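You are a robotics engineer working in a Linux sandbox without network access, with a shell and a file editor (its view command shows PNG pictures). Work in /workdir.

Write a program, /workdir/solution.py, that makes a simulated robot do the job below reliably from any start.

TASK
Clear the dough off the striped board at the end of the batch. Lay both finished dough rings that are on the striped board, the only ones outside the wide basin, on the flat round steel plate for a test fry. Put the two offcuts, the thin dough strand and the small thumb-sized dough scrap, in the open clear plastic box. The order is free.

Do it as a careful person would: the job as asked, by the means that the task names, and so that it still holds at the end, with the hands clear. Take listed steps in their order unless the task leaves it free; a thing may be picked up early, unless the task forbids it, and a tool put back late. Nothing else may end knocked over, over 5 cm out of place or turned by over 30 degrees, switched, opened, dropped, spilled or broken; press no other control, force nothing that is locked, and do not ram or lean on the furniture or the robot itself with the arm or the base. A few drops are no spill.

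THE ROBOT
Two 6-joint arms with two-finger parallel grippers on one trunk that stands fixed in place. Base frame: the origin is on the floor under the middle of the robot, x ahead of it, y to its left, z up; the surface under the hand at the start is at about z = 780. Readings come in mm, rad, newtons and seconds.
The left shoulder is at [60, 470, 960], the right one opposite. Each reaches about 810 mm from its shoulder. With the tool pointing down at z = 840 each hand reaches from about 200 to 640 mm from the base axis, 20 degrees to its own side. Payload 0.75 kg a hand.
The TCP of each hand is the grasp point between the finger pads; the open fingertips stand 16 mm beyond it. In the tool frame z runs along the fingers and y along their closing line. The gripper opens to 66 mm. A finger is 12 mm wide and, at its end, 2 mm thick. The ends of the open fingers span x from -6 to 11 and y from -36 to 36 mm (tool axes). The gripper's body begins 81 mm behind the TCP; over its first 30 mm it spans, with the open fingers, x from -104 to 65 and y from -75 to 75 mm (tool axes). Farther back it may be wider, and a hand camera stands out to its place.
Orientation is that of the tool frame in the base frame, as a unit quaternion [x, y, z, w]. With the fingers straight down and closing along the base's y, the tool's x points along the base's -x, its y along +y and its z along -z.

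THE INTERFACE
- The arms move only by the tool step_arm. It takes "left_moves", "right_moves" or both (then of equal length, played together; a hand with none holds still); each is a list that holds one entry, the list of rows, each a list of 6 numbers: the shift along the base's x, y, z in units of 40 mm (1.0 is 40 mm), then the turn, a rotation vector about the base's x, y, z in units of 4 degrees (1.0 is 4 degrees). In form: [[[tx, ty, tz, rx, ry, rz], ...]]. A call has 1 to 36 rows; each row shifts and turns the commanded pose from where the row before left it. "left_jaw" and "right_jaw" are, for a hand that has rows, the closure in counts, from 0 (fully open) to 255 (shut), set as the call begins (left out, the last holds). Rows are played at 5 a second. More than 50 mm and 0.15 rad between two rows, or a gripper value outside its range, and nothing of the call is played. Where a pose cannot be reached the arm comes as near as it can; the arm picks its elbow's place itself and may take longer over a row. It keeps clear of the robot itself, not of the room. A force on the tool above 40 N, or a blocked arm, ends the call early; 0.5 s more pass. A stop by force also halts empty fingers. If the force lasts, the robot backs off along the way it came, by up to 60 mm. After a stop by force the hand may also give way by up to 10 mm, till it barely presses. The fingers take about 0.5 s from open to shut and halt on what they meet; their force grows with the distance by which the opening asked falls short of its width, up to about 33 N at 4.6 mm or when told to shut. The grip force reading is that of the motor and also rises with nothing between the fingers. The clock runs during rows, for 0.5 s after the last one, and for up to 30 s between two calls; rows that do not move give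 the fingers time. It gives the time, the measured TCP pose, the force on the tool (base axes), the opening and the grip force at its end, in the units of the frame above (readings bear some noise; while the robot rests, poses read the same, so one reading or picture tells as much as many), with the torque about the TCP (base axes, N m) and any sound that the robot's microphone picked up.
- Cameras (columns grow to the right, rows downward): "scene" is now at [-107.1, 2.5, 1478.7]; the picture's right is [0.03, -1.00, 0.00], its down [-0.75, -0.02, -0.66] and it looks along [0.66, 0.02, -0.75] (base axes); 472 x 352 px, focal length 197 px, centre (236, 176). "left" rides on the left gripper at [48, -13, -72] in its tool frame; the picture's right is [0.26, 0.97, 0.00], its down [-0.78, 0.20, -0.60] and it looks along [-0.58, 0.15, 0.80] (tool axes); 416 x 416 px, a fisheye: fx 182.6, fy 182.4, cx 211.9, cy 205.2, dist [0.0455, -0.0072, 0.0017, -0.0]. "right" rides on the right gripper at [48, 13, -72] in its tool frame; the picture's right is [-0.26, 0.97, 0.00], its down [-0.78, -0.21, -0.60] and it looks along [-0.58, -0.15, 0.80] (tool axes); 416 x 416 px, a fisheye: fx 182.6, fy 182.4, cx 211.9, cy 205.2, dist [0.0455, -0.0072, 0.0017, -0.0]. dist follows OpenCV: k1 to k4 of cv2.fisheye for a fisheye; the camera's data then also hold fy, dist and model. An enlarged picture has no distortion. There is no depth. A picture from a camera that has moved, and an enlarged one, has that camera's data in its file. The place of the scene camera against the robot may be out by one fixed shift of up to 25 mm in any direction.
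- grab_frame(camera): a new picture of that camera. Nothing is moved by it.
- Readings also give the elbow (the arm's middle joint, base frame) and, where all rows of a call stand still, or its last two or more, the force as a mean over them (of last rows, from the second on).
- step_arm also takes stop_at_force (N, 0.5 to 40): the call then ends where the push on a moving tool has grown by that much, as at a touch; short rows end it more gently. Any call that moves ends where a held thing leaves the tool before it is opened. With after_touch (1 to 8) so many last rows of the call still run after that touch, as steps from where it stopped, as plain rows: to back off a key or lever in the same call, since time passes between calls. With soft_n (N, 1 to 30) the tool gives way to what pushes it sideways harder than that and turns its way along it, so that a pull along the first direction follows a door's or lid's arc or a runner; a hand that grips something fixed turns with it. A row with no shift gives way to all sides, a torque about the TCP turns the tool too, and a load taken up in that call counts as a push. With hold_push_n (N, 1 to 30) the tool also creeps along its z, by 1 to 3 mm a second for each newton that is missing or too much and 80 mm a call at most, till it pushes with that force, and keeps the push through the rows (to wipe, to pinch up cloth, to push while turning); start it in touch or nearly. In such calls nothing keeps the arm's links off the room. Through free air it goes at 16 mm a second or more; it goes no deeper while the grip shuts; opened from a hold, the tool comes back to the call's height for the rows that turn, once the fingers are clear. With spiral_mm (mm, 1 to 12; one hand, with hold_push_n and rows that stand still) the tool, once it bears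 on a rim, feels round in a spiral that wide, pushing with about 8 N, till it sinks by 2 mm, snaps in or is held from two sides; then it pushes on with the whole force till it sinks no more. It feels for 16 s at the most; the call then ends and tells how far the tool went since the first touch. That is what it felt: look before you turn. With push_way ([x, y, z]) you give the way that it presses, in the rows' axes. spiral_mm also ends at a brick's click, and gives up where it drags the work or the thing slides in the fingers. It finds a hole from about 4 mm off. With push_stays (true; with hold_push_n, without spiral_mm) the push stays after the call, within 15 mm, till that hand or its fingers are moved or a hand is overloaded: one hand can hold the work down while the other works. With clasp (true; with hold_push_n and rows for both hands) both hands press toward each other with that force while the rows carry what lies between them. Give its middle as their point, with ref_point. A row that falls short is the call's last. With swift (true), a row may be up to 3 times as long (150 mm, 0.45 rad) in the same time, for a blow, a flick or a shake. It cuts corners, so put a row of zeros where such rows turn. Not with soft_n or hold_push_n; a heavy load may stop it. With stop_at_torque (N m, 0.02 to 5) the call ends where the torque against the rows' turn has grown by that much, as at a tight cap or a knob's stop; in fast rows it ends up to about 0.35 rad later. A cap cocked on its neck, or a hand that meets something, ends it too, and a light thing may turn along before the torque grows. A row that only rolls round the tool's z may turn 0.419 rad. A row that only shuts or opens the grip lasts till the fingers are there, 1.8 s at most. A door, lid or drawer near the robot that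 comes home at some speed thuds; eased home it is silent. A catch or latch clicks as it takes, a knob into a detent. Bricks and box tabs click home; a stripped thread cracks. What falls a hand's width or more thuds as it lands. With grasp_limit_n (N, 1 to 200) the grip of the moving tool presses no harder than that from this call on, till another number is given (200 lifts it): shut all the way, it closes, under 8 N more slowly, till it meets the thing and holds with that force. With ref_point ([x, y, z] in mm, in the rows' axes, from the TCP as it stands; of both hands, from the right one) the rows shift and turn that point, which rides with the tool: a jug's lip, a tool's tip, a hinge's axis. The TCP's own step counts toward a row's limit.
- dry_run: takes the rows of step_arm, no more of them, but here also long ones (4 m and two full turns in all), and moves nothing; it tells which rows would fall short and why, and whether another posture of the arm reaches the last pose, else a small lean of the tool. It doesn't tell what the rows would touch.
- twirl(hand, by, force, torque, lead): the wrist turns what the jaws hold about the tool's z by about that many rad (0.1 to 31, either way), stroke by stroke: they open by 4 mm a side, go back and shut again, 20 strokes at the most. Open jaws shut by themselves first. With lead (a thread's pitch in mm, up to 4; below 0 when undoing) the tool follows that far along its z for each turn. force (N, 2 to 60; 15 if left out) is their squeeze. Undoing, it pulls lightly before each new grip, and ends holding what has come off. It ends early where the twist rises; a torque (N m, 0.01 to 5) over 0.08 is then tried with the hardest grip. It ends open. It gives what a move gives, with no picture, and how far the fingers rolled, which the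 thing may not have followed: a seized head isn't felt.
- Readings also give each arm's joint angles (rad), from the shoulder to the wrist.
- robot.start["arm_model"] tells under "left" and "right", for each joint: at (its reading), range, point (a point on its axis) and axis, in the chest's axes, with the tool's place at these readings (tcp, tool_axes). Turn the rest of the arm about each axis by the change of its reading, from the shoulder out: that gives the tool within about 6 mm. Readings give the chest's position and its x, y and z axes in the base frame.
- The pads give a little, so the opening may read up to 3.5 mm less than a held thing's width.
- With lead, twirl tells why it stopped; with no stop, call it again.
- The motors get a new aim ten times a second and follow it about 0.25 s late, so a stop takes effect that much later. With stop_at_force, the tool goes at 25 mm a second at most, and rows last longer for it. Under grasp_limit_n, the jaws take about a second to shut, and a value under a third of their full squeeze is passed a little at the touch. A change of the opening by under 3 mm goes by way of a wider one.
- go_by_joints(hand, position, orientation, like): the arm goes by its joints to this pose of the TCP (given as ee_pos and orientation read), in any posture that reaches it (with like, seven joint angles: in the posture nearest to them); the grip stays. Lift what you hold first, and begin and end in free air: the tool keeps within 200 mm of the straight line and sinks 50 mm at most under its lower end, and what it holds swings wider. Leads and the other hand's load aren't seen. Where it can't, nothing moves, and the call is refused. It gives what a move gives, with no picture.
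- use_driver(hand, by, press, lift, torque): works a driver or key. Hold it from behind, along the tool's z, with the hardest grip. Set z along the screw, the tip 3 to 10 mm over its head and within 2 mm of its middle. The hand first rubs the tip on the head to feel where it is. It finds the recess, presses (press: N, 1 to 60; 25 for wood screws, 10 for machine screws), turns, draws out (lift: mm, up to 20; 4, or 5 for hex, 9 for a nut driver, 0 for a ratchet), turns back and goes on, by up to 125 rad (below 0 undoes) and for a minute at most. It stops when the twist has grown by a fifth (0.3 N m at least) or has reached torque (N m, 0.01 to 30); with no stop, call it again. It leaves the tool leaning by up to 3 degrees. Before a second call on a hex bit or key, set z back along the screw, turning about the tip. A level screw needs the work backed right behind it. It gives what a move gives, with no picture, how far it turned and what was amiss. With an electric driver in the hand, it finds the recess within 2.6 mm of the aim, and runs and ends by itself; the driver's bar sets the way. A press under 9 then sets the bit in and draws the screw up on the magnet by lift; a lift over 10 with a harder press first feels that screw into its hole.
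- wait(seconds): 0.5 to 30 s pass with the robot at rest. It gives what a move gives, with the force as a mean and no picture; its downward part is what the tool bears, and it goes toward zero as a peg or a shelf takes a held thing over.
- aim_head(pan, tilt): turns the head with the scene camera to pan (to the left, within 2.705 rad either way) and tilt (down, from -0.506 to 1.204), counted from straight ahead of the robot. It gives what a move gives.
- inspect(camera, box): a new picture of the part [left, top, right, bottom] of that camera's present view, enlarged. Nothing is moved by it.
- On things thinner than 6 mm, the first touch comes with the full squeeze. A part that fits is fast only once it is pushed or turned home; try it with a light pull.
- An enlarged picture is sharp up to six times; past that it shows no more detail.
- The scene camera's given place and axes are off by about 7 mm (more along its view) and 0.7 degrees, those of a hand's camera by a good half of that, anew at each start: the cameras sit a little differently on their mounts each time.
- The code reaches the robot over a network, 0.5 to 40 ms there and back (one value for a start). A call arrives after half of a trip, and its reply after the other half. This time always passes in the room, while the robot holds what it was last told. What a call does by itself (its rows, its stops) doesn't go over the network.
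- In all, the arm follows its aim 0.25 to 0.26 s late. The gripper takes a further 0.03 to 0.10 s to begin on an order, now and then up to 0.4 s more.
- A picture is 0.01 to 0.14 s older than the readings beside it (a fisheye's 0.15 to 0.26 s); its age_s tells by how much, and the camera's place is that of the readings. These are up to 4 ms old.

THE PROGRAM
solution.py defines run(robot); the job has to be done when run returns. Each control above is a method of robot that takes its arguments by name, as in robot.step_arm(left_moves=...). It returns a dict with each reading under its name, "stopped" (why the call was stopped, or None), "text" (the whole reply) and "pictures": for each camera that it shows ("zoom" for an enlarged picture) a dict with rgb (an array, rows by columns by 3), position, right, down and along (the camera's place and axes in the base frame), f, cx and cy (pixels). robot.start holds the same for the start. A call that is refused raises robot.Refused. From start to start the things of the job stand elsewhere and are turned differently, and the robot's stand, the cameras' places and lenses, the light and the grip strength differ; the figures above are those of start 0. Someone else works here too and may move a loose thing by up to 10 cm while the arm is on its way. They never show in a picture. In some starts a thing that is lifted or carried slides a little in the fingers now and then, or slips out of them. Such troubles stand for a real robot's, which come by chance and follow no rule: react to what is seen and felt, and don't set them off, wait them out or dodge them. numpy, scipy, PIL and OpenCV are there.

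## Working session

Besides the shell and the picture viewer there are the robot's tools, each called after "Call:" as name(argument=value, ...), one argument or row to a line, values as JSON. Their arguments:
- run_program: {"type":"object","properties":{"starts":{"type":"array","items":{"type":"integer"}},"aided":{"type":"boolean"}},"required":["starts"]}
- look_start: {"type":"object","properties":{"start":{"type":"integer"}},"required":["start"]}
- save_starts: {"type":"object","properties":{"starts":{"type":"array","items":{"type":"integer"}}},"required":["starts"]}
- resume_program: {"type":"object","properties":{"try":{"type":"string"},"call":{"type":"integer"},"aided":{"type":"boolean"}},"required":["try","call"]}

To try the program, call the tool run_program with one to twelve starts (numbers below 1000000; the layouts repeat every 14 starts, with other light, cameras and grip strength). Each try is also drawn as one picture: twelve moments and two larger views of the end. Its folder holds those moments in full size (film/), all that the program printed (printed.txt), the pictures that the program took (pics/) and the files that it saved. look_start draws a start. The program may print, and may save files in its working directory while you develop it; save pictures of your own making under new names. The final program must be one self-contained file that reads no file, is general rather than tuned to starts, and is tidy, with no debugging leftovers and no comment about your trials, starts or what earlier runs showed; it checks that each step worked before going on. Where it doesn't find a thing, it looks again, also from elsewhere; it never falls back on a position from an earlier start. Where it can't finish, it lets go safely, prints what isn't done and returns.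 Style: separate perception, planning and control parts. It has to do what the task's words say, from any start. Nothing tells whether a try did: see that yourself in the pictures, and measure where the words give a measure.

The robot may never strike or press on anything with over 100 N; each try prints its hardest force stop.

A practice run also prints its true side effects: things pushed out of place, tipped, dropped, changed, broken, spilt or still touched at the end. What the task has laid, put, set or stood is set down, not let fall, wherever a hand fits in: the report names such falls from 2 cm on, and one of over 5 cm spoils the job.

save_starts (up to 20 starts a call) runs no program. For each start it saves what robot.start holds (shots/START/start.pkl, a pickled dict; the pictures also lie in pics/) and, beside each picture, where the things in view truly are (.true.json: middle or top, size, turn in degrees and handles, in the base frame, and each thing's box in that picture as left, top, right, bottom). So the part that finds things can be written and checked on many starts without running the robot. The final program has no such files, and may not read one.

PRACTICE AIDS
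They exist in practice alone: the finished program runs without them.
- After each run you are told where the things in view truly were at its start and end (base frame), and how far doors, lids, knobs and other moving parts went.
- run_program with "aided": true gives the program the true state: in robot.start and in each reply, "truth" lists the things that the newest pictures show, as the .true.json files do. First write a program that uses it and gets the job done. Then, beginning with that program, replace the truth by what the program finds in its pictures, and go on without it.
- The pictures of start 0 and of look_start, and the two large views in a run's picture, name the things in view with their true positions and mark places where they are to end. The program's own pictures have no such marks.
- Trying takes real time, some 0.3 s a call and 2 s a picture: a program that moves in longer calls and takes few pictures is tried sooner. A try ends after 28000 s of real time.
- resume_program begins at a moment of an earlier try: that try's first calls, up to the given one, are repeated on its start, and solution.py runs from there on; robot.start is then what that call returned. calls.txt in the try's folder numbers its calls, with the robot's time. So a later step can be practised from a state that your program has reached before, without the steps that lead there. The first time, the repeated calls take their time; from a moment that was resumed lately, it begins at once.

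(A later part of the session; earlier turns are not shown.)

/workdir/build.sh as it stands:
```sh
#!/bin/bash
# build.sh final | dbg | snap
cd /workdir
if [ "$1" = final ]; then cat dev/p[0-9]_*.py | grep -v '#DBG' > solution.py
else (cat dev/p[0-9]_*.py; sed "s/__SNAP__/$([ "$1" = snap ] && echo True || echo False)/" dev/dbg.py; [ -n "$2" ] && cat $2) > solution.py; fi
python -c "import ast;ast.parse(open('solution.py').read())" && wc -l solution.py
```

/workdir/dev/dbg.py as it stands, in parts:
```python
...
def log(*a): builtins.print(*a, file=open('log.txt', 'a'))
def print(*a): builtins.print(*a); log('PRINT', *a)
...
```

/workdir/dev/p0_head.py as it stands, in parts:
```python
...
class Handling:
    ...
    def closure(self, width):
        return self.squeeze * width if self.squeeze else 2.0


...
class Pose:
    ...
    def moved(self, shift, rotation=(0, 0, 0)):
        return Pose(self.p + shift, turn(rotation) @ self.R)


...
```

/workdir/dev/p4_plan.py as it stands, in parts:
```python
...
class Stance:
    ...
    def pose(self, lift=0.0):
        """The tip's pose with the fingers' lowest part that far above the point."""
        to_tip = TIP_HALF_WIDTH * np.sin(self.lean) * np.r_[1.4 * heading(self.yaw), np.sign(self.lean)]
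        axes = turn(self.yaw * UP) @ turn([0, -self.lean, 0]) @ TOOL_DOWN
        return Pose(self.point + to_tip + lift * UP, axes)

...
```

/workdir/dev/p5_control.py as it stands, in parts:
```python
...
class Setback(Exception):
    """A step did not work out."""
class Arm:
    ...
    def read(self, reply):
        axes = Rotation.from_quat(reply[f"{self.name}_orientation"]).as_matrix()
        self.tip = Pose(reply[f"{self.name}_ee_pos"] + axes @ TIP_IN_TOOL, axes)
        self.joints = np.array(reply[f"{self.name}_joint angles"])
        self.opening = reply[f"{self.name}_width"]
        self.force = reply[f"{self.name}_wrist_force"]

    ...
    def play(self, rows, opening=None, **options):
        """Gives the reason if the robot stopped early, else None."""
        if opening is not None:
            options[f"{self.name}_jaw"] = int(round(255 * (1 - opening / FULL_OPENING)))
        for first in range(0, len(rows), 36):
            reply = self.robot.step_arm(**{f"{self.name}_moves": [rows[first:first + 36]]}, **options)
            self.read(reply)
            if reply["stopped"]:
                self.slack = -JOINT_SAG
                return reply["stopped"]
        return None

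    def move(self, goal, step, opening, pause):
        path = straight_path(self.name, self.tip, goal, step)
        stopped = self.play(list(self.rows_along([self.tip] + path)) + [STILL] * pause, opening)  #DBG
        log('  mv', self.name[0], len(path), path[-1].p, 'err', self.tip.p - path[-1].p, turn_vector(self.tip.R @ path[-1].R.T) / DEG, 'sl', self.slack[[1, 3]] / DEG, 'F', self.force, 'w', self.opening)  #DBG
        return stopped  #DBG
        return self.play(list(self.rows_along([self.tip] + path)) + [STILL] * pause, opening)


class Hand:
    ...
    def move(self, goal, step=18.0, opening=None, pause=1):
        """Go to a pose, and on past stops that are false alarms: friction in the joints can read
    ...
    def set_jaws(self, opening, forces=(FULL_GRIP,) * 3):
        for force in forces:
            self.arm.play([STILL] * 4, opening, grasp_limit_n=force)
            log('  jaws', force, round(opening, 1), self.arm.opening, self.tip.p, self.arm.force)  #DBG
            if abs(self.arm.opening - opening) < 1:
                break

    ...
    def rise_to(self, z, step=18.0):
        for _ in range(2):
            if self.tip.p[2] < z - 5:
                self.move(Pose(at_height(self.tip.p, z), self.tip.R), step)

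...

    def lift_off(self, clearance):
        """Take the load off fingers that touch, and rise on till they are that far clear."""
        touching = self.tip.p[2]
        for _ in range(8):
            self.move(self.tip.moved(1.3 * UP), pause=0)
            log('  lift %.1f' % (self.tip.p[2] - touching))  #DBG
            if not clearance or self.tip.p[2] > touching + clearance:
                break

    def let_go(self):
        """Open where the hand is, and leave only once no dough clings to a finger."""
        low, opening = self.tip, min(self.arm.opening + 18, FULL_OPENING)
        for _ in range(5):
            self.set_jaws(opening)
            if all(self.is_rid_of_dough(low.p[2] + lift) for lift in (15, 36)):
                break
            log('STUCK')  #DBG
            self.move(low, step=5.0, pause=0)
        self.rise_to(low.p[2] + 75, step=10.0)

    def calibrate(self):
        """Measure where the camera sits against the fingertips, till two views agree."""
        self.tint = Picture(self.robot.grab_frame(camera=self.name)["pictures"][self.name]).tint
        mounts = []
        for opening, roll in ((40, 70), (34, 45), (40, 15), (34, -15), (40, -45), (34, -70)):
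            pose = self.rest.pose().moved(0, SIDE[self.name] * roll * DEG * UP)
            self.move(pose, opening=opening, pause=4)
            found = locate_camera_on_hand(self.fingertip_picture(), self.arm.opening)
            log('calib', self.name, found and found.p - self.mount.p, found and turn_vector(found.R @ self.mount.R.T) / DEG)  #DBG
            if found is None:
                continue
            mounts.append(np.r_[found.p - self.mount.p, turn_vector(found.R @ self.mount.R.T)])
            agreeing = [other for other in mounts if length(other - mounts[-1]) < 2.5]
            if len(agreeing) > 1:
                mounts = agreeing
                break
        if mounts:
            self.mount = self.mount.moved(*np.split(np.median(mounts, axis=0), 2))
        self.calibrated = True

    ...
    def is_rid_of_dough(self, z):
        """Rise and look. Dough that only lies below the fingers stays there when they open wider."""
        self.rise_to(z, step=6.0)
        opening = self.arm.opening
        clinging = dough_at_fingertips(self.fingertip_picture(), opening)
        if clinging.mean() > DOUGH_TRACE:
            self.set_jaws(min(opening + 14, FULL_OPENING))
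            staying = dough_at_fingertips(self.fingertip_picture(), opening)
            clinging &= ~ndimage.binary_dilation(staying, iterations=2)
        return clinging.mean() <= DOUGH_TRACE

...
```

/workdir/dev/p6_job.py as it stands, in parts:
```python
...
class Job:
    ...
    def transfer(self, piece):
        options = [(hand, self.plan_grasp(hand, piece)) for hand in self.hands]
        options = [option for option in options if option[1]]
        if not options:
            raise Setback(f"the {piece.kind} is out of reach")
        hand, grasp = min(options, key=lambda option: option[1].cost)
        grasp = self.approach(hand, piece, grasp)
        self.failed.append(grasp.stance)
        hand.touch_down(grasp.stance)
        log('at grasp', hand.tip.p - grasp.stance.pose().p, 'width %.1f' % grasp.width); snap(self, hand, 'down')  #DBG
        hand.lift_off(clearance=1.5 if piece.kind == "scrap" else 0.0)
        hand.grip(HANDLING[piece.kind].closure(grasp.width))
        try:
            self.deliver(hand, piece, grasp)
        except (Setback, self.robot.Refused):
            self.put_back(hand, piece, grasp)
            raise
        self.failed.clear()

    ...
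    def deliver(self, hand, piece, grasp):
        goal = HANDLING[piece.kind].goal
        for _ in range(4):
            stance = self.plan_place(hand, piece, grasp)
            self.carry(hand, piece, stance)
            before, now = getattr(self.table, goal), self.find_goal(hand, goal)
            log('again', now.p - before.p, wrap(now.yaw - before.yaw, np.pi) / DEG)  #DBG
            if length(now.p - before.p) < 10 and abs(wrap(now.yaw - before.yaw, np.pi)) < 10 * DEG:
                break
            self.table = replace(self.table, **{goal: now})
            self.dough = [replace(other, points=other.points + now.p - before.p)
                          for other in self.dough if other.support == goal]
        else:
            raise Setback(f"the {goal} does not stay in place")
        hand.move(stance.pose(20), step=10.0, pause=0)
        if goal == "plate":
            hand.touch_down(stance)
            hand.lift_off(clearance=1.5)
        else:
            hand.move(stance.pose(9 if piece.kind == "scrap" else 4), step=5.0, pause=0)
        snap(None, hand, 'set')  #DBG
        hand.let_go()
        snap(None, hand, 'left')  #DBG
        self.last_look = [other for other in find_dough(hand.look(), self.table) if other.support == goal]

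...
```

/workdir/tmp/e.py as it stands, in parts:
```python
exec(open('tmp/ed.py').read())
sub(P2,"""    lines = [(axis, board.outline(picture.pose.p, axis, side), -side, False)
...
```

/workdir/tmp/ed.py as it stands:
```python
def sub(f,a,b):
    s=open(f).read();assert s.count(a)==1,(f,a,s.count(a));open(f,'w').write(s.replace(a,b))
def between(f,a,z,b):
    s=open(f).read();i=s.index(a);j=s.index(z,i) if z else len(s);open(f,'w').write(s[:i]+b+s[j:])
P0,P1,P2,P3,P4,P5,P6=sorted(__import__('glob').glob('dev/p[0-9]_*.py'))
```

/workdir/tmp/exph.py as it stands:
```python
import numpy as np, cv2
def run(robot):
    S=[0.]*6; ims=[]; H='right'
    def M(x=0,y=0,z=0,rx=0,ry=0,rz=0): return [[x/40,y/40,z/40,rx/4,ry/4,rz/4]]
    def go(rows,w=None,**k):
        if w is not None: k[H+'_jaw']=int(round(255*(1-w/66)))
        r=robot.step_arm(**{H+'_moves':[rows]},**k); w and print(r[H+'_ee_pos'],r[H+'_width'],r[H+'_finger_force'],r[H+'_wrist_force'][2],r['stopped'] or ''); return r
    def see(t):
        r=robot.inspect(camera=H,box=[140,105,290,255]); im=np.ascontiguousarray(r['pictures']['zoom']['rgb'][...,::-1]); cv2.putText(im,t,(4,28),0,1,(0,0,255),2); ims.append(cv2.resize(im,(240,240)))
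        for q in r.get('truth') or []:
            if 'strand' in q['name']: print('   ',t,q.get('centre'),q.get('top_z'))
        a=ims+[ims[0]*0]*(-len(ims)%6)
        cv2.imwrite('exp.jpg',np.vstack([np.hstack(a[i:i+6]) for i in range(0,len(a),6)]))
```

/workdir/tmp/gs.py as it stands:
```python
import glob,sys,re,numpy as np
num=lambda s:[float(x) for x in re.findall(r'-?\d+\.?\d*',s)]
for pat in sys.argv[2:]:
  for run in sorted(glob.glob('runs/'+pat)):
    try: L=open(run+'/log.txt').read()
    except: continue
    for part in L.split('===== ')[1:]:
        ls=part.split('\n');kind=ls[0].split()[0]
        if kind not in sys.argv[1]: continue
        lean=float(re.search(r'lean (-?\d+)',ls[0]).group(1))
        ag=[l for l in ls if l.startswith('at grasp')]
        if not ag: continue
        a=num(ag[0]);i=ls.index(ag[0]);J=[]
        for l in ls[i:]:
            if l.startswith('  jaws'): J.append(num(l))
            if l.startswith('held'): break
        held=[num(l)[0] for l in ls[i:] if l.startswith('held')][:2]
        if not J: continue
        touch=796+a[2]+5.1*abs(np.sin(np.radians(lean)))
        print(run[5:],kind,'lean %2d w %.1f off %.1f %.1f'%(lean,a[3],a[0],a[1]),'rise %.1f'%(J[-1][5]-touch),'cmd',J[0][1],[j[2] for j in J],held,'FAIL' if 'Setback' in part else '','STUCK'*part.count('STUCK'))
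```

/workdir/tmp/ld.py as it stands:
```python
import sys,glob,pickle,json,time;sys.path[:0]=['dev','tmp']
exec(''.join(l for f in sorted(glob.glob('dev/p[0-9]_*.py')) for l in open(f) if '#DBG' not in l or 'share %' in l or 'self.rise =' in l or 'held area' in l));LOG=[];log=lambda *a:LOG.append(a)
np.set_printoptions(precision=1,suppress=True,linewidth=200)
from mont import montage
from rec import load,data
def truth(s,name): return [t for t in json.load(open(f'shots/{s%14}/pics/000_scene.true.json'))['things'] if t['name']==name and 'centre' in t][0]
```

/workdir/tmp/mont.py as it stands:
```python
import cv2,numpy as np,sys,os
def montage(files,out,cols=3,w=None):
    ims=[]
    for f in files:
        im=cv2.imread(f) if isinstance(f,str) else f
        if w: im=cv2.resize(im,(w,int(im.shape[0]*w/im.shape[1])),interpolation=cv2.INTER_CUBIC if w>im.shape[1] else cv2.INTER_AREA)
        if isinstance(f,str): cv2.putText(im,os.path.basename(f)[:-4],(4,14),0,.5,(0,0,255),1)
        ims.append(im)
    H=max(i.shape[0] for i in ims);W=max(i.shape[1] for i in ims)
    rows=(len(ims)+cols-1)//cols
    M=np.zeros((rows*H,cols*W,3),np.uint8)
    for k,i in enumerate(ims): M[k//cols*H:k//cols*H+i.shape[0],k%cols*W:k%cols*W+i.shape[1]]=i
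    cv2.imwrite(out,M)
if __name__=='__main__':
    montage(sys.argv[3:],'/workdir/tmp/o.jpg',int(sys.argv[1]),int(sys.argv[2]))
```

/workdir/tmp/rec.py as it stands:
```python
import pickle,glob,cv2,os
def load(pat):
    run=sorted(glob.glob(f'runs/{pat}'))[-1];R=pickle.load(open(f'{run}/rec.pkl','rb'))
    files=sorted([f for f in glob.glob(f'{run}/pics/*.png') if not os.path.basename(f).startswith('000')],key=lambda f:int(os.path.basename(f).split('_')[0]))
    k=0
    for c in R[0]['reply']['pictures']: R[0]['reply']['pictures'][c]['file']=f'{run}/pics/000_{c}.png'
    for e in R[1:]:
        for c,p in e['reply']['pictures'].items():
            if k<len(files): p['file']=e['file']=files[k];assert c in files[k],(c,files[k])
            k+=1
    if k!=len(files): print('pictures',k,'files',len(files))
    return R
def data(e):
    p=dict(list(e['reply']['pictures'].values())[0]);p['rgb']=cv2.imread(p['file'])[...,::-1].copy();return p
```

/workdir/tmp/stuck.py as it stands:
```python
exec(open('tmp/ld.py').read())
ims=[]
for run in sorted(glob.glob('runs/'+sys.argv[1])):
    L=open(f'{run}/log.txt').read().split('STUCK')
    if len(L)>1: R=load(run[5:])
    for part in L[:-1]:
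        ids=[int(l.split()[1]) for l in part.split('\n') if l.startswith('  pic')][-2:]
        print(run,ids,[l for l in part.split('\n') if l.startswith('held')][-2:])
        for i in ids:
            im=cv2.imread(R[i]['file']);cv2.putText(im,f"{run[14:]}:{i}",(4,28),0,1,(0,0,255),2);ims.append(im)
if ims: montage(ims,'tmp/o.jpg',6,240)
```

View /workdir/tmp/o.jpg

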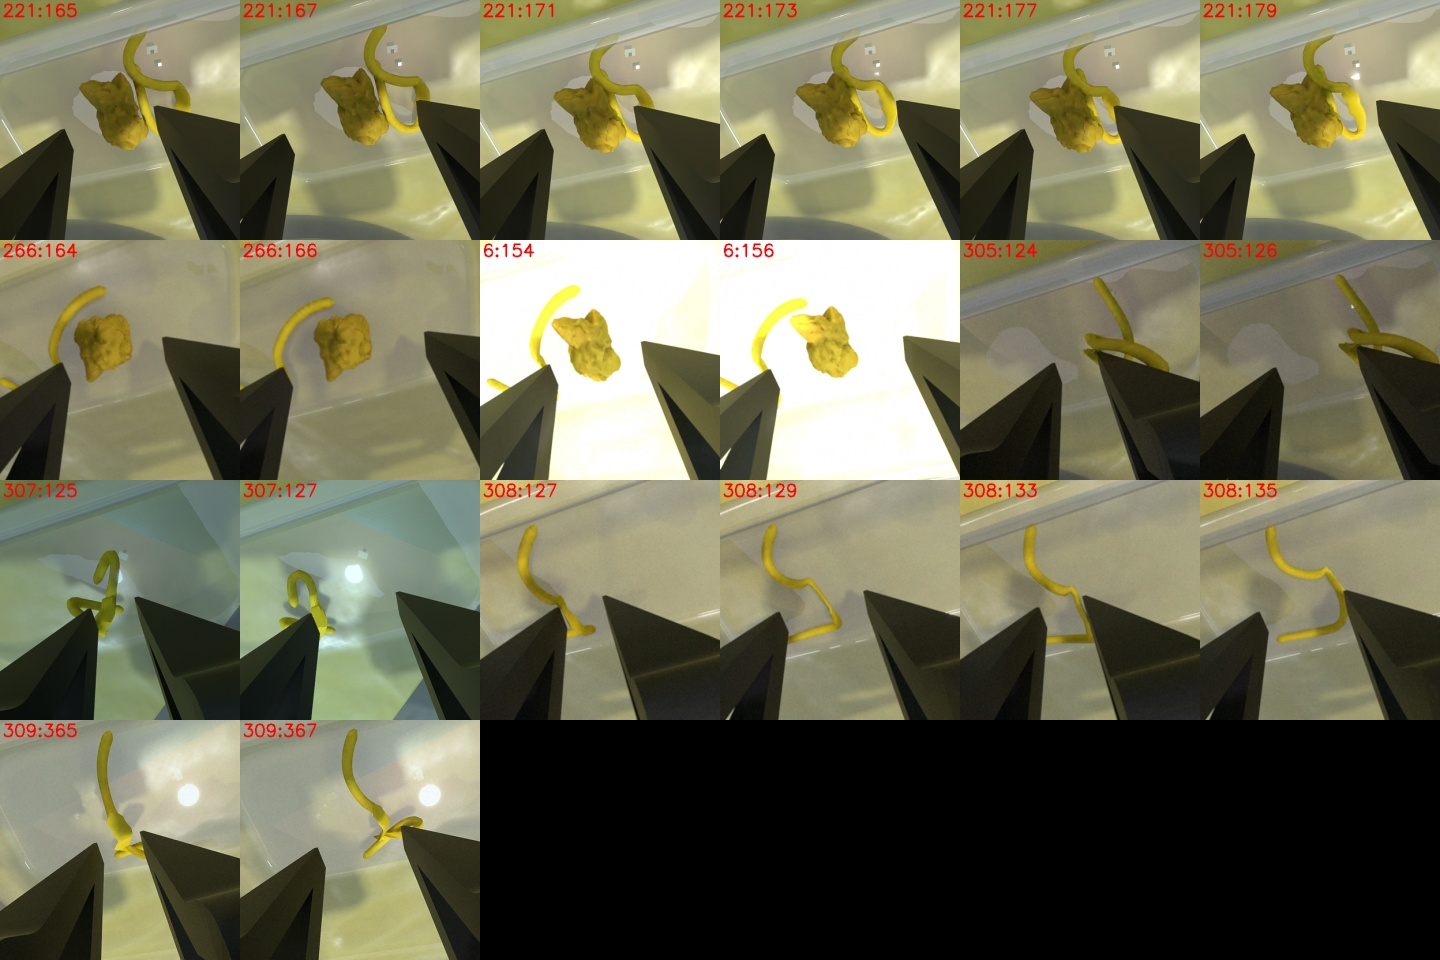

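```bash
cd /workdir && cat tmp/exph.py > solution.py; cat >> solution.py <<'EOF'
    go(M(z=9)*2+[S]); see('start')
    for i in range(3):
        go((M(rz=24)+M(rz=-24))*5+[S],20,swift=True); see('roll')
    for i in range(3):
        go((M(rz=24,z=30)+M(rz=-24,z=-30))*5+[S],20,swift=True); see('roll+z')
    for i in range(2):
        go([S]*2,4); go([S]*2,45); see('snap')
    for i in range(3):
        go((M(rz=24)+M(rz=-24))*5+[S],40,swift=True); see('roll wide')
EOF
```

```text
(no output)
```

Call:
resume_program(
  try="024_start218",
  call=131,
  aided=true,
)

```text
start 218: the program ran to its end; ended at 178 s after 26 calls; force stops 0; side effects: none; picture: runs/031_start218/film.png
truly, at the start (base frame, mm): dough ring middle [510.0, 60.0, 798.0]; steel plate top [350.0, 220.0, 784.0], turned -90.0 degrees; dough ring middle [430.0, 60.0, 798.0]; dough strand middle [491.0, -90.0, 798.0]; food box middle [264.0, -142.0, 810.0], turned -86.0 degrees; dough scrap middle [448.0, -171.0, 804.0]; pail lid middle [550.0, 470.0, 1048.0], turned -90.0 degrees; white pail middle [550.0, 470.0, 916.0], turned -90.0 degrees; pail handle middle [486.0, 552.0, 982.0], turned to -0.0 degrees (shut 0.0, open 200.0); steel plate middle [350.0, 220.0, 792.0], turned -90.0 degrees; striped board middle [490.0, -57.0, 788.0], turned -90.0 degrees; hanging ring middle [487.0, 105.0, 785.0], turned to -0.4 degrees (shut -1.0, open 100.0); small steel dish middle [724.0, 350.0, 869.0], turned -90.0 degrees; small steel tin lid middle [723.0, 355.0, 846.0], turned -90.0 degrees; small steel tin middle [723.0, 355.0, 815.0], turned -90.0 degrees
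truly, at the end (base frame, mm): dough ring middle [319.0, 226.0, 786.0]; steel plate top [349.0, 221.0, 784.0], turned -90.0 degrees; dough ring middle [371.0, 241.0, 786.0]; dough strand middle [277.0, -127.0, 792.0]; food box middle [264.0, -142.0, 810.0], turned -86.0 degrees; dough scrap middle [448.0, -171.0, 804.0]; striped board middle [490.0, -57.0, 788.0], turned -90.0 degrees; pail lid middle [550.0, 470.0, 1048.0], turned -90.0 degrees; pail handle middle [486.0, 552.0, 982.0], turned to -0.0 degrees (shut 0.0, open 200.0); steel plate middle [349.0, 221.0, 792.0], turned -90.0 degrees; white pail middle [550.0, 470.0, 916.0], turned -90.0 degrees; lid middle [350.0, -520.0, 798.0], turned -90.0 degrees
truly, parts that move: pail handle turns from 0 (shut) to 200 (open) degrees: -0 at the start, -0 to -0 on the way, -0 at the end; hanging ring turns from -1 (shut) to 100 (open) degrees: -0.4 at the start, -0.4 to -0.4 on the way, -0.4 at the end
    start [266.0, -149.0, 811.0] 825.0
[270.7, -152.5, 842.2] 20.0 0.1 -4.8 
    roll [269.0, -147.0, 813.0] 830.0
[270.4, -151.5, 843.0] 20.0 0.1 -4.2 
    roll [269.0, -146.0, 814.0] 830.0
[269.9, -151.4, 843.4] 20.0 0.1 -5.2 
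    roll [269.0, -146.0, 814.0] 830.0
[270.4, -149.1, 854.0] 20.0 0.1 3.6 
    roll+z [270.0, -143.0, 825.0] 841.0
[273.5, -148.1, 855.3] 20.0 0.0 6.5 
    roll+z [273.0, -142.0, 826.0] 842.0
[273.8, -148.6, 855.9] 20.0 0.1 5.0 
    roll+z [274.0, -143.0, 827.0] 843.0
[272.5, -148.4, 855.4] 4.1 0.1 4.3 
[272.7, -148.3, 854.9] 44.7 0.1 5.1 
    snap [277.0, -127.0, 792.0] 808.0
[273.5, -149.1, 854.5] 3.5 0.0 1.1 
[272.6, -149.0, 854.4] 45.2 0.1 2.1 
    snap [277.0, -127.0, 792.0] 808.0
[272.6, -149.7, 853.4] 40.3 0.2 3.7 
    roll wide [277.0, -127.0, 792.0] 808.0
[272.4, -149.3, 853.0] 40.3 0.0 3.7 
    roll wide [277.0, -127.0, 792.0] 808.0
[271.9, -149.0, 852.9] 40.3 0.1 2.6 
    roll wide [277.0, -127.0, 792.0] 808.0
```

```bash
cd /workdir && cat tmp/exph.py > solution.py; cat >> solution.py <<'EOF'
    see('start')
    for i in range(4):
        go([S]*2,4); go([S]*2,36); see('snap')
    go(M(z=9)*3+[S]); see('up')
    for i in range(3):
        go([S]*2,4); go([S]*2,45); see('snap')
EOF
```

```text
(no output)
```

Call:
resume_program(
  try="024_start218",
  call=131,
  aided=true,
)

```text
start 218: the program ran to its end; ended at 165 s after 24 calls; force stops 0; side effects: none; picture: runs/032_start218/film.png
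truly, at the start (base frame, mm): dough ring middle [510.0, 60.0, 798.0]; steel plate top [350.0, 220.0, 784.0], turned -90.0 degrees; dough ring middle [430.0, 60.0, 798.0]; dough strand middle [491.0, -90.0, 798.0]; food box middle [264.0, -142.0, 810.0], turned -86.0 degrees; dough scrap middle [448.0, -171.0, 804.0]; pail lid middle [550.0, 470.0, 1048.0], turned -90.0 degrees; white pail middle [550.0, 470.0, 916.0], turned -90.0 degrees; pail handle middle [486.0, 552.0, 982.0], turned to -0.0 degrees (shut 0.0, open 200.0); steel plate middle [350.0, 220.0, 792.0], turned -90.0 degrees; striped board middle [490.0, -57.0, 788.0], turned -90.0 degrees; hanging ring middle [487.0, 105.0, 785.0], turned to -0.4 degrees (shut -1.0, open 100.0); small steel dish middle [724.0, 350.0, 869.0], turned -90.0 degrees; small steel tin lid middle [723.0, 355.0, 846.0], turned -90.0 degrees; small steel tin middle [723.0, 355.0, 815.0], turned -90.0 degrees
truly, at the end (base frame, mm): dough ring middle [319.0, 226.0, 786.0]; steel plate top [349.0, 221.0, 784.0], turned -90.0 degrees; dough ring middle [371.0, 241.0, 786.0]; dough strand middle [268.0, -107.0, 791.0]; food box middle [264.0, -142.0, 810.0], turned -86.0 degrees; dough scrap middle [448.0, -171.0, 804.0]; striped board middle [490.0, -57.0, 788.0], turned -90.0 degrees; pail lid middle [550.0, 470.0, 1048.0], turned -90.0 degrees; pail handle middle [486.0, 552.0, 982.0], turned to -0.0 degrees (shut 0.0, open 200.0); steel plate middle [349.0, 221.0, 792.0], turned -90.0 degrees; white pail middle [550.0, 470.0, 916.0], turned -90.0 degrees; lid middle [350.0, -520.0, 798.0], turned -90.0 degrees
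truly, parts that move: pail handle turns from 0 (shut) to 200 (open) degrees: -0 at the start, -0 to -0 on the way, -0 at the end; hanging ring turns from -1 (shut) to 100 (open) degrees: -0.4 at the start, -0.4 to -0.4 on the way, -0.4 at the end
    start [263.0, -150.0, 796.0] 807.0
[267.5, -153.5, 822.2] 2.9 0.3 -7.5 
[267.6, -153.5, 822.6] 36.0 0.0 -9.2 
    snap [263.0, -142.0, 793.0] 807.0
[267.8, -153.1, 823.1] 4.1 0.1 -8.2 
[268.0, -152.9, 823.4] 36.0 0.1 -8.7 
    snap [263.0, -141.0, 793.0] 807.0
[268.2, -152.5, 823.7] 4.1 0.0 -5.6 
[268.3, -152.4, 823.9] 36.0 0.0 -6.5 
    snap [263.0, -140.0, 793.0] 808.0
[268.5, -152.3, 824.1] 4.3 0.1 -6.8 
[268.3, -152.4, 824.3] 36.2 0.1 -6.2 
    snap [263.0, -140.0, 793.0] 808.0
    up [264.0, -139.0, 813.0] 832.0
[268.3, -153.4, 849.9] 4.1 0.1 -8.9 
[268.4, -153.4, 850.3] 44.9 0.0 -8.2 
    snap [268.0, -107.0, 791.0] 810.0
[268.5, -153.2, 850.6] 3.8 0.0 -8.6 
[268.7, -153.0, 851.0] 45.2 0.0 -8.2 
    snap [268.0, -107.0, 791.0] 809.0
[268.8, -152.9, 851.2] 4.6 0.1 -6.4 
[268.9, -152.6, 851.5] 44.4 0.0 -5.7 
    snap [268.0, -107.0, 791.0] 809.0
```

View /workdir/runs/032_start218/exp.jpg

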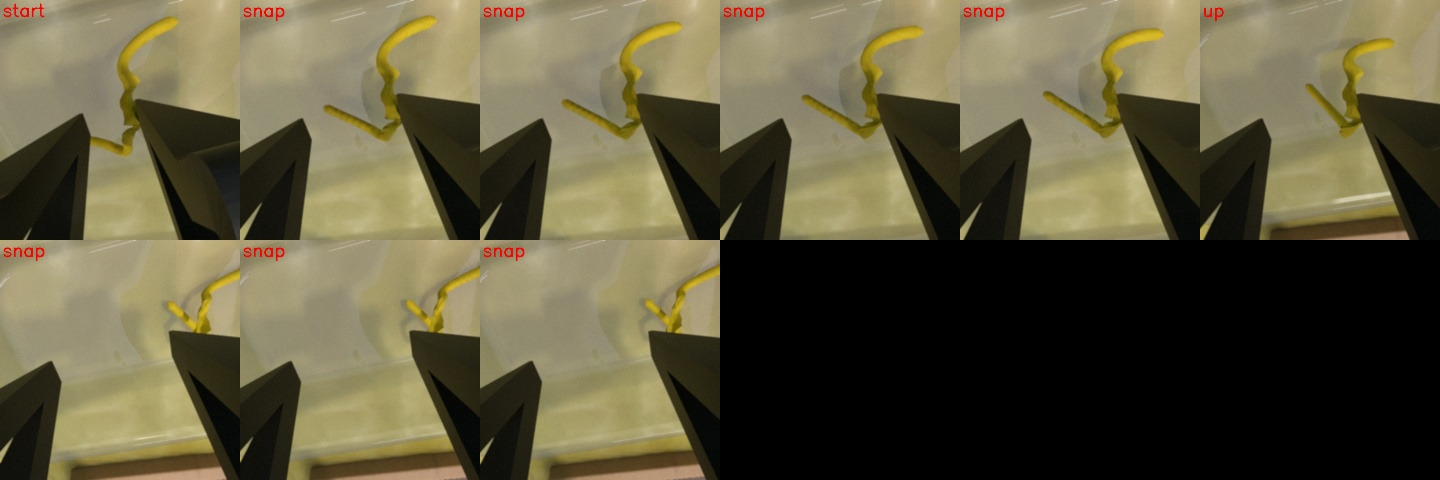

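```bash
cd /workdir && python - <<'EOF'
exec(open('tmp/ed.py').read())
sub(P0,"else 2.0","else 2.6")
between(P5,"    def lift_off(","    def calibrate(",'''    def lift_off(self, clearance):
        """Take the load off fingers that touch, and rise on till they are that far clear."""
        touching = self.tip.p[2]
        for _ in range(10):
            self.move(self.tip.moved((0.8 + clearance / 3) * UP), pause=0)
            log('  lift %.1f' % (self.tip.p[2] - touching))  #DBG
            if not clearance or self.tip.p[2] > touching + clearance:
                break

    def let_go(self):
        """Open where the hand is and rise by stages, flicking off dough that clings to a finger."""
        low, grip = self.tip.p[2], self.arm.opening
        self.set_jaws(grip + 18)
        for lift in (15, 38, 44, 44, 44, 44):
            clean = self.is_rid_of_dough(low + lift)
            if clean and lift > 15:
                break
            if not clean:
                log('STUCK')  #DBG
                for opening in (grip + 2, 45, grip + 18):
                    self.set_jaws(opening)
        self.rise_to(low + 75, step=10.0)
        if not clean:
            raise Setback(f"dough clings to the {self.name} hand")

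''')
sub(P5,"int(round(255 * (1 - opening / FULL_OPENING)))","round(255 * max(1 - opening / FULL_OPENING, 0))")
sub(P5,"self.set_jaws(min(opening + 14, FULL_OPENING))","self.set_jaws(opening + 14)")
sub(P6,'hand.lift_off(clearance=1.5 if piece.kind == "scrap" else 0.0)','hand.lift_off(clearance=0.0)')
sub(P6,'stance.pose(9 if piece.kind == "scrap" else 4)','stance.pose(4)')
EOF
./build.sh dbg; python -c "
import numpy as np;print(type(round(255*max(1-np.float64(3)/66,0))),type(round(255*max(1-np.float32(3)/66,0))))"
```

```text
1422 solution.py
<class 'int'> <class 'int'>
```

Call:
run_program(
  starts=[218,257,310,311,312,313,314,315],
)

```text
start 218: the program ran to its end; ended at 205 s after 183 calls; force stops 0; side effects: none; picture: runs/033_start218/film.png
truly, at the start (base frame, mm): dough ring middle [510.0, 60.0, 798.0]; steel plate top [350.0, 220.0, 784.0], turned -90.0 degrees; dough ring middle [430.0, 60.0, 798.0]; dough strand middle [491.0, -90.0, 798.0]; food box middle [264.0, -142.0, 810.0], turned -86.0 degrees; dough scrap middle [448.0, -171.0, 804.0]; pail lid middle [550.0, 470.0, 1048.0], turned -90.0 degrees; white pail middle [550.0, 470.0, 916.0], turned -90.0 degrees; pail handle middle [486.0, 552.0, 982.0], turned to -0.0 degrees (shut 0.0, open 200.0); steel plate middle [350.0, 220.0, 792.0], turned -90.0 degrees; striped board middle [490.0, -57.0, 788.0], turned -90.0 degrees; hanging ring middle [487.0, 105.0, 785.0], turned to -0.4 degrees (shut -1.0, open 100.0); small steel dish middle [724.0, 350.0, 869.0], turned -90.0 degrees; small steel tin lid middle [723.0, 355.0, 846.0], turned -90.0 degrees; small steel tin middle [723.0, 355.0, 815.0], turned -90.0 degrees
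truly, at the end (base frame, mm): dough ring middle [318.0, 228.0, 786.0]; steel plate top [348.0, 221.0, 784.0], turned -89.0 degrees; dough ring middle [366.0, 205.0, 786.0]; dough strand middle [265.0, -159.0, 786.0]; food box middle [264.0, -142.0, 810.0], turned -86.0 degrees; dough scrap middle [263.0, -123.0, 793.0]; pail lid middle [550.0, 470.0, 1048.0], turned -90.0 degrees; pail handle middle [486.0, 552.0, 982.0], turned to -0.0 degrees (shut 0.0, open 200.0); steel plate middle [348.0, 221.0, 792.0], turned -89.0 degrees; lid middle [350.0, -520.0, 798.0], turned -90.0 degrees; white pail middle [550.0, 470.0, 916.0], turned -90.0 degrees; hanging ring middle [487.0, 105.0, 785.0], turned to -0.4 degrees (shut -1.0, open 100.0)
truly, parts that move: pail handle turns from 0 (shut) to 200 (open) degrees: -0 at the start, -0 to -0 on the way, -0 at the end; hanging ring turns from -1 (shut) to 100 (open) degrees: -0.4 at the start, -0.4 to -0.4 on the way, -0.4 at the end

start 257: the program ran to its end; ended at 205 s after 184 calls; force stops 0; side effects: none; picture: runs/033_start257/film.png
truly, at the start (base frame, mm): steel plate top [400.0, 220.0, 784.0], turned -90.0 degrees; dough ring middle [480.0, 60.0, 798.0]; dough strand middle [541.0, -90.0, 798.0]; food box middle [362.0, -204.0, 810.0], turned -89.0 degrees; dough scrap middle [498.0, -171.0, 804.0]; steel plate middle [400.0, 220.0, 792.0], turned -90.0 degrees; striped board middle [540.0, -57.0, 788.0], turned -90.0 degrees
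truly, at the end (base frame, mm): dough ring middle [377.0, 229.0, 787.0]; steel plate top [400.0, 220.0, 784.0], turned -90.0 degrees; dough ring middle [428.0, 211.0, 786.0]; dough strand middle [360.0, -210.0, 787.0]; food box middle [362.0, -204.0, 810.0], turned -89.0 degrees; dough scrap middle [365.0, -189.0, 794.0]; steel plate middle [400.0, 220.0, 792.0], turned -90.0 degrees; pail lid middle [600.0, 470.0, 1048.0], turned -90.0 degrees; lid middle [400.0, -520.0, 798.0], turned -90.0 degrees; white pail middle [600.0, 470.0, 916.0], turned -90.0 degrees
truly, parts that move: pail handle turns from 0 (shut) to 200 (open) degrees: -0 at the start, -0 to -0 on the way, -0 at the end; hanging ring turns from -1 (shut) to 100 (open) degrees: -0.4 at the start, -0.4 to -0.4 on the way, -0.4 at the end

start 310: the program ran to its end; ended at 212 s after 190 calls; force stops 0; side effects: none; picture: runs/033_start310/film.png
truly, at the start (base frame, mm): dough ring middle [560.0, -40.0, 798.0]; steel plate top [400.0, 120.0, 784.0], turned -90.0 degrees; dough strand middle [541.0, -190.0, 798.0]; food box middle [327.0, -130.0, 810.0], turned -96.0 degrees; dough scrap middle [498.0, -271.0, 804.0]; steel plate middle [400.0, 120.0, 792.0], turned -90.0 degrees; striped board middle [540.0, -157.0, 788.0], turned -90.0 degrees; pail lid middle [601.0, 369.0, 1048.0], turned -90.0 degrees; pail handle middle [536.0, 452.0, 982.0], turned to -0.0 degrees (shut 0.0, open 200.0); white pail middle [601.0, 369.0, 916.0], turned -90.0 degrees
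truly, at the end (base frame, mm): dough ring middle [388.0, 95.0, 786.0]; steel plate top [399.0, 120.0, 784.0], turned -90.0 degrees; dough ring middle [398.0, 152.0, 786.0]; dough strand middle [320.0, -149.0, 787.0]; food box middle [327.0, -130.0, 810.0], turned -96.0 degrees; dough scrap middle [333.0, -116.0, 793.0]; pail handle middle [536.0, 452.0, 982.0], turned to -0.0 degrees (shut 0.0, open 200.0); pail lid middle [601.0, 369.0, 1048.0], turned -90.0 degrees; white pail middle [601.0, 369.0, 916.0], turned -90.0 degrees; steel plate middle [399.0, 120.0, 792.0], turned -90.0 degrees; green water bottle middle [340.0, 650.0, 907.0], turned -90.0 degrees; striped board middle [540.0, -157.0, 788.0], turned -90.0 degrees; lid middle [400.0, -620.0, 798.0], turned -90.0 degrees
truly, parts that move: pail handle turns from 0 (shut) to 200 (open) degrees: -0 at the start, -0 to -0 on the way, -0 at the end; hanging ring turns from -1 (shut) to 100 (open) degrees: -0.4 at the start, -0.4 to -0.4 on the way, -0.4 at the end

start 311: the program ran to its end; ended at 211 s after 189 calls; force stops 0; side effects: none; picture: runs/033_start311/film.png
truly, at the start (base frame, mm): dough ring middle [510.0, 60.0, 798.0]; steel plate top [350.0, 220.0, 784.0], turned -90.0 degrees; dough ring middle [430.0, 60.0, 798.0]; dough strand middle [491.0, -90.0, 798.0]; food box middle [287.0, -195.0, 810.0], turned -104.0 degrees; dough scrap middle [448.0, -171.0, 804.0]; steel plate middle [350.0, 220.0, 792.0], turned -90.0 degrees; striped board middle [490.0, -57.0, 788.0], turned -90.0 degrees; pail lid middle [550.0, 470.0, 1048.0], turned -90.0 degrees; white pail middle [550.0, 470.0, 916.0], turned -90.0 degrees; pail handle middle [486.0,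 552.0, 982.0], turned to -0.0 degrees (shut 0.0, open 200.0); dough lump middle [730.0, -162.0, 812.0]
truly, at the end (base frame, mm): dough ring middle [324.0, 226.0, 786.0]; steel plate top [349.0, 221.0, 784.0], turned -90.0 degrees; dough ring middle [376.0, 213.0, 786.0]; dough strand middle [288.0, -196.0, 787.0]; food box middle [287.0, -195.0, 810.0], turned -104.0 degrees; dough scrap middle [294.0, -180.0, 793.0]; pail lid middle [550.0, 470.0, 1048.0], turned -90.0 degrees; pail handle middle [486.0, 552.0, 982.0], turned to -0.0 degrees (shut 0.0, open 200.0); steel plate middle [349.0, 221.0, 792.0], turned -90.0 degrees; lid middle [350.0, -520.0, 798.0], turned -90.0 degrees; white pail middle [550.0, 470.0, 916.0], turned -90.0 degrees; hanging ring middle [487.0, 105.0, 785.0], turned to -0.4 degrees (shut -1.0, open 100.0)
truly, parts that move: pail handle turns from 0 (shut) to 200 (open) degrees: -0 at the start, -0 to -0 on the way, -0 at the end; hanging ring turns from -1 (shut) to 100 (open) degrees: -0.4 at the start, -0.4 to -0.4 on the way, -0.4 at the end

start 312: the program ran to its end; ended at 184 s after 205 calls; force stops 0; side effects: none; picture: runs/033_start312/film.png
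truly, at the start (base frame, mm): steel plate top [350.0, 220.0, 784.0], turned -90.0 degrees; dough ring middle [430.0, 60.0, 798.0]; dough strand middle [491.0, -90.0, 798.0]; food box middle [264.0, -160.0, 810.0], turned 109.0 degrees; dough scrap middle [448.0, -171.0, 804.0]; steel plate middle [350.0, 220.0, 792.0], turned -90.0 degrees; pail lid middle [551.0, 469.0, 1048.0], turned -90.0 degrees; striped board middle [490.0, -57.0, 788.0], turned -90.0 degrees; white pail middle [551.0, 469.0, 916.0], turned -90.0 degrees; pail handle middle [486.0, 552.0, 982.0], turned to -0.0 degrees (shut 0.0, open 200.0); small steel dish middle [724.0, 350.0, 869.0], turned -90.0 degrees; small steel tin lid middle [723.0, 354.0, 846.0], turned -90.0 degrees; small steel tin middle [723.0, 354.0, 815.0], turned -90.0 degrees
truly, at the end (base frame, mm): dough ring middle [510.0, 60.0, 798.0]; steel plate top [350.0, 220.0, 784.0], turned -90.0 degrees; dough ring middle [430.0, 60.0, 798.0]; dough strand middle [491.0, -90.0, 798.0]; food box middle [264.0, -160.0, 810.0], turned 109.0 degrees; dough scrap middle [448.0, -171.0, 804.0]; pail lid middle [551.0, 469.0, 1048.0], turned -90.0 degrees; pail handle middle [486.0, 552.0, 982.0], turned to -0.0 degrees (shut 0.0, open 200.0); steel plate middle [350.0, 220.0, 792.0], turned -90.0 degrees; lid middle [350.0, -520.0, 798.0], turned -90.0 degrees; white pail middle [551.0, 469.0, 916.0], turned -90.0 degrees; bottle cap middle [290.0, 750.0, 1028.0], turned -90.0 degrees
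truly, parts that move: pail handle turns from 0 (shut) to 200 (open) degrees: -0 at the start, -0 to -0 on the way, -0 at the end
Setback: the board, the plate or the box is not to be seen
Setback: the board, the plate or the box is not to be seen
Setback: the board, the plate or the box is not to be seen
Setback: the board, the plate or the box is not to be seen
Setback: the board, the plate or the box is not to be seen
Setback: the board, the plate or the box is not to be seen
Setback: the board, the plate or the box is not to be seen
Setback: the board, the plate or the box is not to be seen
Setback: the board, the plate or the box is not to be seen
Setback: the board, the plate or the box is not to be seen
Setback: the board, the plate or the box is not to be seen
Setback: the board, the plate or the box is not to be seen
Setback: the board, the plate or the box is not to be seen
Setback: the board, the plate or the box is not to be seen
Setback: the board, the plate or the box is not to be seen
Setback: the board, the plate or the box is not to be seen
Not done: a dough ring is not seen at the plate.
Not done: a dough strand is not seen at the box.
Not done: a dough scrap is not seen at the box.

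start 313: the program ran to its end; ended at 282 s after 239 calls; force stops 0; side effects: none; picture: runs/033_start313/film.png
truly, at the start (base frame, mm): dough ring middle [560.0, 60.0, 798.0]; steel plate top [400.0, 220.0, 784.0], turned -90.0 degrees; dough ring middle [480.0, 60.0, 798.0]; dough strand middle [541.0, -90.0, 798.0]; food box middle [362.0, -204.0, 810.0], turned -89.0 degrees; dough scrap middle [498.0, -171.0, 804.0]; steel plate middle [400.0, 220.0, 792.0], turned -90.0 degrees; striped board middle [540.0, -57.0, 788.0], turned -90.0 degrees; pail lid middle [601.0, 469.0, 1048.0], turned -90.0 degrees
truly, at the end (base frame, mm): dough ring middle [376.0, 230.0, 786.0]; steel plate top [400.0, 220.0, 784.0], turned -90.0 degrees; dough ring middle [430.0, 220.0, 786.0]; dough strand middle [374.0, -189.0, 787.0]; food box middle [362.0, -204.0, 810.0], turned -89.0 degrees; dough scrap middle [363.0, -221.0, 792.0]; steel plate middle [400.0, 220.0, 792.0], turned -90.0 degrees; pail lid middle [601.0, 469.0, 1048.0], turned -90.0 degrees; lid middle [400.0, -520.0, 798.0], turned -90.0 degrees; white pail middle [601.0, 469.0, 916.0], turned -90.0 degrees; bottle cap middle [340.0, 750.0, 1028.0], turned -90.0 degrees
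truly, parts that move: pail handle turns from 0 (shut) to 200 (open) degrees: -0 at the start, -0 to -0 on the way, -0 at the end; hanging ring turns from -1 (shut) to 100 (open) degrees: -0.4 at the start, -0.4 to -0.4 on the way, -0.4 at the end
Setback: dough clings to the right hand

start 314: the program ran to its end; ended at 209 s after 182 calls; force stops 0; side effects: none; picture: runs/033_start314/film.png
truly, at the start (base frame, mm): steel plate top [350.0, 220.0, 784.0], turned -90.0 degrees; dough ring middle [430.0, 60.0, 798.0]; dough strand middle [491.0, -90.0, 798.0]; food box middle [264.0, -194.0, 810.0], turned -84.0 degrees; dough scrap middle [448.0, -171.0, 804.0]; steel plate middle [350.0, 220.0, 792.0], turned -90.0 degrees; striped board middle [490.0, -57.0, 788.0], turned -90.0 degrees
truly, at the end (base frame, mm): dough ring middle [322.0, 226.0, 786.0]; steel plate top [349.0, 220.0, 784.0], turned -90.0 degrees; dough ring middle [376.0, 214.0, 786.0]; dough strand middle [266.0, -216.0, 788.0]; food box middle [264.0, -194.0, 810.0], turned -84.0 degrees; dough scrap middle [265.0, -175.0, 793.0]; pail lid middle [551.0, 469.0, 1048.0], turned -90.0 degrees; pail handle middle [486.0, 552.0, 982.0], turned to -0.0 degrees (shut 0.0, open 200.0); steel plate middle [349.0, 220.0, 792.0], turned -90.0 degrees; lid middle [350.0, -520.0, 798.0], turned -90.0 degrees; white pail middle [551.0, 469.0, 916.0], turned -90.0 degrees; hanging ring middle [487.0, 105.0, 785.0], turned to -0.4 degrees (shut -1.0, open 100.0)
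truly, parts that move: pail handle turns from 0 (shut) to 200 (open) degrees: -0 at the start, -0 to -0 on the way, -0 at the end; hanging ring turns from -1 (shut) to 100 (open) degrees: -0.4 at the start, -0.4 to -0.4 on the way, -0.4 at the end

start 315: the program ran to its end; ended at 207 s after 184 calls; force stops 0; side effects: none; picture: runs/033_start315/film.png
truly, at the start (base frame, mm): dough ring middle [510.0, 60.0, 798.0]; steel plate top [350.0, 220.0, 784.0], turned -90.0 degrees; dough ring middle [430.0, 60.0, 798.0]; dough strand middle [491.0, -90.0, 798.0]; food box middle [276.0, -220.0, 810.0], turned -109.0 degrees; dough scrap middle [448.0, -171.0, 804.0]; steel plate middle [350.0, 220.0, 792.0], turned -90.0 degrees; striped board middle [490.0, -57.0, 788.0], turned -90.0 degrees; pail lid middle [550.0, 470.0, 1048.0], turned -90.0 degrees; white pail middle [550.0, 470.0, 916.0], turned -90.0 degrees; dough lump middle [730.0, -162.0, 812.0]
truly, at the end (base frame, mm): dough ring middle [323.0, 227.0, 786.0]; steel plate top [350.0, 220.0, 784.0], turned -90.0 degrees; dough ring middle [383.0, 223.0, 786.0]; dough strand middle [270.0, -235.0, 788.0]; food box middle [276.0, -220.0, 810.0], turned -109.0 degrees; dough scrap middle [282.0, -204.0, 793.0]; pail lid middle [550.0, 470.0, 1048.0], turned -90.0 degrees; pail handle middle [486.0, 552.0, 982.0], turned to -0.0 degrees (shut 0.0, open 200.0); steel plate middle [350.0, 220.0, 792.0], turned -90.0 degrees; lid middle [350.0, -520.0, 798.0], turned -90.0 degrees; white pail middle [550.0, 470.0, 916.0], turned -90.0 degrees; bottle cap middle [290.0, 750.0, 1028.0], turned -90.0 degrees; hanging ring middle [487.0, 105.0, 785.0], turned to -0.4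 degrees (shut -1.0, open 100.0)
truly, parts that move: pail handle turns from 0 (shut) to 200 (open) degrees: -0 at the start, -0 to -0 on the way, -0 at the end; hanging ring turns from -1 (shut) to 100 (open) degrees: -0.4 at the start, -0.4 to -0.4 on the way, -0.4 at the end
```

```bash
cd /workdir && head -45 runs/033_start312/log.txt | cut -c1-150 | grep -v '  pic'; python tmp/gs.py ring,strand,scrap '033*' | sort -k2,2 -s; python tmp/stuck.py '033*'; python - <<'EOF'
exec(open('tmp/ld.py').read())
R=load('033_start312')
ims=[cv2.imread(e['file']) for e in R[1:30] if e.get('file') and e['kw'].get('camera')=='scene'][:6]
montage(ims,'tmp/o2.jpg',3,472)
EOF
```

```text
  mv l 10 [ 270.  320. 1085.] err [-2.3  0.3  3.3] [-0.9  0.2  0. ] sl [-1.1  0.5] F [7.7, -8.2, 6.3] w 66.1
  mv r 14 [ 270. -320. 1085.] err [-2.  -0.8  2.5] [0.6 0.9 0.1] sl [-1.1  0.5] F [9.9, 8.1, 5.3] w 66.1
  mv l 14 [ 270.  320. 1085.] err [ 0.6  0.2 -1.4] [ 1.1  0.1 -0.1] sl [0.2 0.5] F [0.5, -1.8, 5.6] w 40.0
calib left [-2.2 -1.5  5.8] [ 0.2  0.1 -0.2]
  mv l 5 [ 270.  320. 1085.] err [-0.3  0.7  0.5] [-0.4  0.2  0.3] sl [-1.1  0.3] F [4.4, -6.0, 2.9] w 33.9
calib left [-2.2 -1.6  6.2] [ 0.1 -0.  -0.2]
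  mv r 15 [ 270. -320. 1085.] err [-1.8 -0.8  1.5] [-1.5 -0.6 -0.1] sl [-0.8  0.5] F [0.3, -0.6, -1.4] w 40.0
calib right [ 0.7 -1.6 -3.2] [-0.  -0.1 -0.1]
  mv r 6 [ 270. -320. 1085.] err [ 1.5 -0.5 -2.3] [-0.   0.8 -0.1] sl [0.2 0.2] F [-8.1, -2.9, -4.1] w 33.9
calib right [ 0.4 -1.5 -2.8] [ 0.1 -0.1 -0.1]
map failed
map failed
map failed
map failed
map failed
map failed
PRINT Setback: the board, the plate or the box is not to be seen
map failed
map failed
map failed
map failed
map failed
map failed
PRINT Setback: the board, the plate or the box is not to be seen
map failed
033_start218 ring lean 14 w 22.2 off 0.6 -0.6 rise -0.1 cmd 17.7 [18.0] [174.25, 153.5]  
033_start218 ring lean  0 w 24.5 off 0.6 -0.8 rise -0.1 cmd 19.6 [19.7] [181.0, 160.5]  
033_start257 ring lean 18 w 22.9 off -1.3 1.0 rise 1.5 cmd 18.3 [18.1] [139.25, 120.75]  
033_start257 ring lean  7 w 25.3 off 0.3 -0.7 rise -0.1 cmd 20.3 [20.3] [167.75, 144.5]  
033_start310 ring lean 26 w 23.3 off 1.1 1.2 rise 0.1 cmd 18.6 [18.0] [145.5, 138.5]  
033_start310 ring lean 23 w 24.5 off 0.5 -0.3 rise 0.4 cmd 19.6 [19.1] [131.0, 118.25]  
033_start311 ring lean 14 w 22.3 off -3.9 0.3 rise 0.3 cmd 17.9 [18.2] [157.0, 137.75]  
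033_start311 ring lean  0 w 24.8 off -1.6 2.7 rise -0.1 cmd 19.9 [19.7] [182.75, 159.25]  
033_start313 ring lean 26 w 22.5 off -1.1 -1.3 rise -0.2 cmd 18.0 [18.1] [147.0, 133.25]  
033_start313 ring lean  7 w 24.8 off 1.7 -0.4 rise -0.0 cmd 19.8 [19.8] [171.5, 154.5]  
033_start314 ring lean 15 w 22.5 off -0.5 1.7 rise 0.9 cmd 18.0 [18.2] [170.25, 147.5]  
033_start314 ring lean  0 w 24.7 off -1.2 -0.2 rise -0.1 cmd 19.8 [20.2] [174.5, 153.0]  
033_start315 ring lean 15 w 22.5 off -1.2 0.3 rise -0.0 cmd 18.0 [17.7] [173.25, 162.25]  
033_start315 ring lean  0 w 24.7 off 0.8 0.3 rise 0.0 cmd 19.8 [19.6] [183.0, 161.25]  
033_start218 scrap lean  0 w 22.4 off 0.1 -0.6 rise -0.3 cmd 16.8 [16.5] [351.0, 353.0]  
033_start257 scrap lean  0 w 23.2 off 0.7 -0.8 rise 0.2 cmd 17.4 [17.5] [328.75, 336.0]  
033_start310 scrap lean  0 w 22.7 off 0.9 -1.2 rise 0.0 cmd 17.0 [16.7] [327.5, 360.5]  
033_start311 scrap lean  0 w 22.2 off 0.2 0.0 rise -0.2 cmd 16.6 [16.5] [348.5, 373.75]  
033_start313 scrap lean  0 w 31.9 off 0.7 0.8 rise 1.2 cmd 24.0 [23.9] [332.75, 322.0]  
033_start314 scrap lean  0 w 22.1 off -1.6 0.6 rise 0.3 cmd 16.6 [16.2] [296.5, 318.75]  
033_start315 scrap lean  0 w 21.7 off 0.4 0.4 rise -0.1 cmd 16.3 [16.3] [339.0, 365.25]  
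033_start218 strand lean  0 w 6.4 off -0.3 0.3 rise 0.4 cmd 2.6 [2.3] [130.5, 109.75]  
033_start257 strand lean 11 w 6.0 off -1.4 -0.1 rise 2.4 cmd 2.6 [2.0] [104.75, 81.75]  STUCK
033_start310 strand lean  0 w 5.4 off -0.2 0.9 rise -0.2 cmd 2.6 [2.0] [127.25, 115.0]  
033_start311 strand lean  3 w 6.2 off 1.0 -0.6 rise 0.5 cmd 2.6 [1.9] [70.5, 68.5]  STUCK
033_start313 strand lean 18 w 5.4 off -1.3 -0.7 rise 0.4 cmd 2.6 [2.1] [65.5, 51.25] FAIL STUCKSTUCKSTUCKSTUCKSTUCKSTUCK
033_start314 strand lean  7 w 6.6 off 0.2 -0.1 rise 0.7 cmd 2.6 [2.0] [96.5, 85.0]  
033_start315 strand lean  0 w 5.3 off -0.1 0.7 rise 0.3 cmd 2.6 [2.3] [90.5, 95.25]  
runs/033_start257 [131, 133] ['held area 85.75', 'held area 56.25']
runs/033_start311 [134, 136] ['held area 105.25', 'held area 133.25']
runs/033_start313 [131, 133] ['held area 39.5', 'held area 56.75']
runs/033_start313 [138, 140] ['held area 46.5', 'held area 43.0']
runs/033_start313 [145, 147] ['held area 51.75', 'held area 38.25']
runs/033_start313 [151, 153] ['held area 57.75', 'held area 39.5']
runs/033_start313 [157, 159] ['held area 60.0', 'held area 39.25']
runs/033_start313 [163, 165] ['held area 60.5', 'held area 38.75']
```

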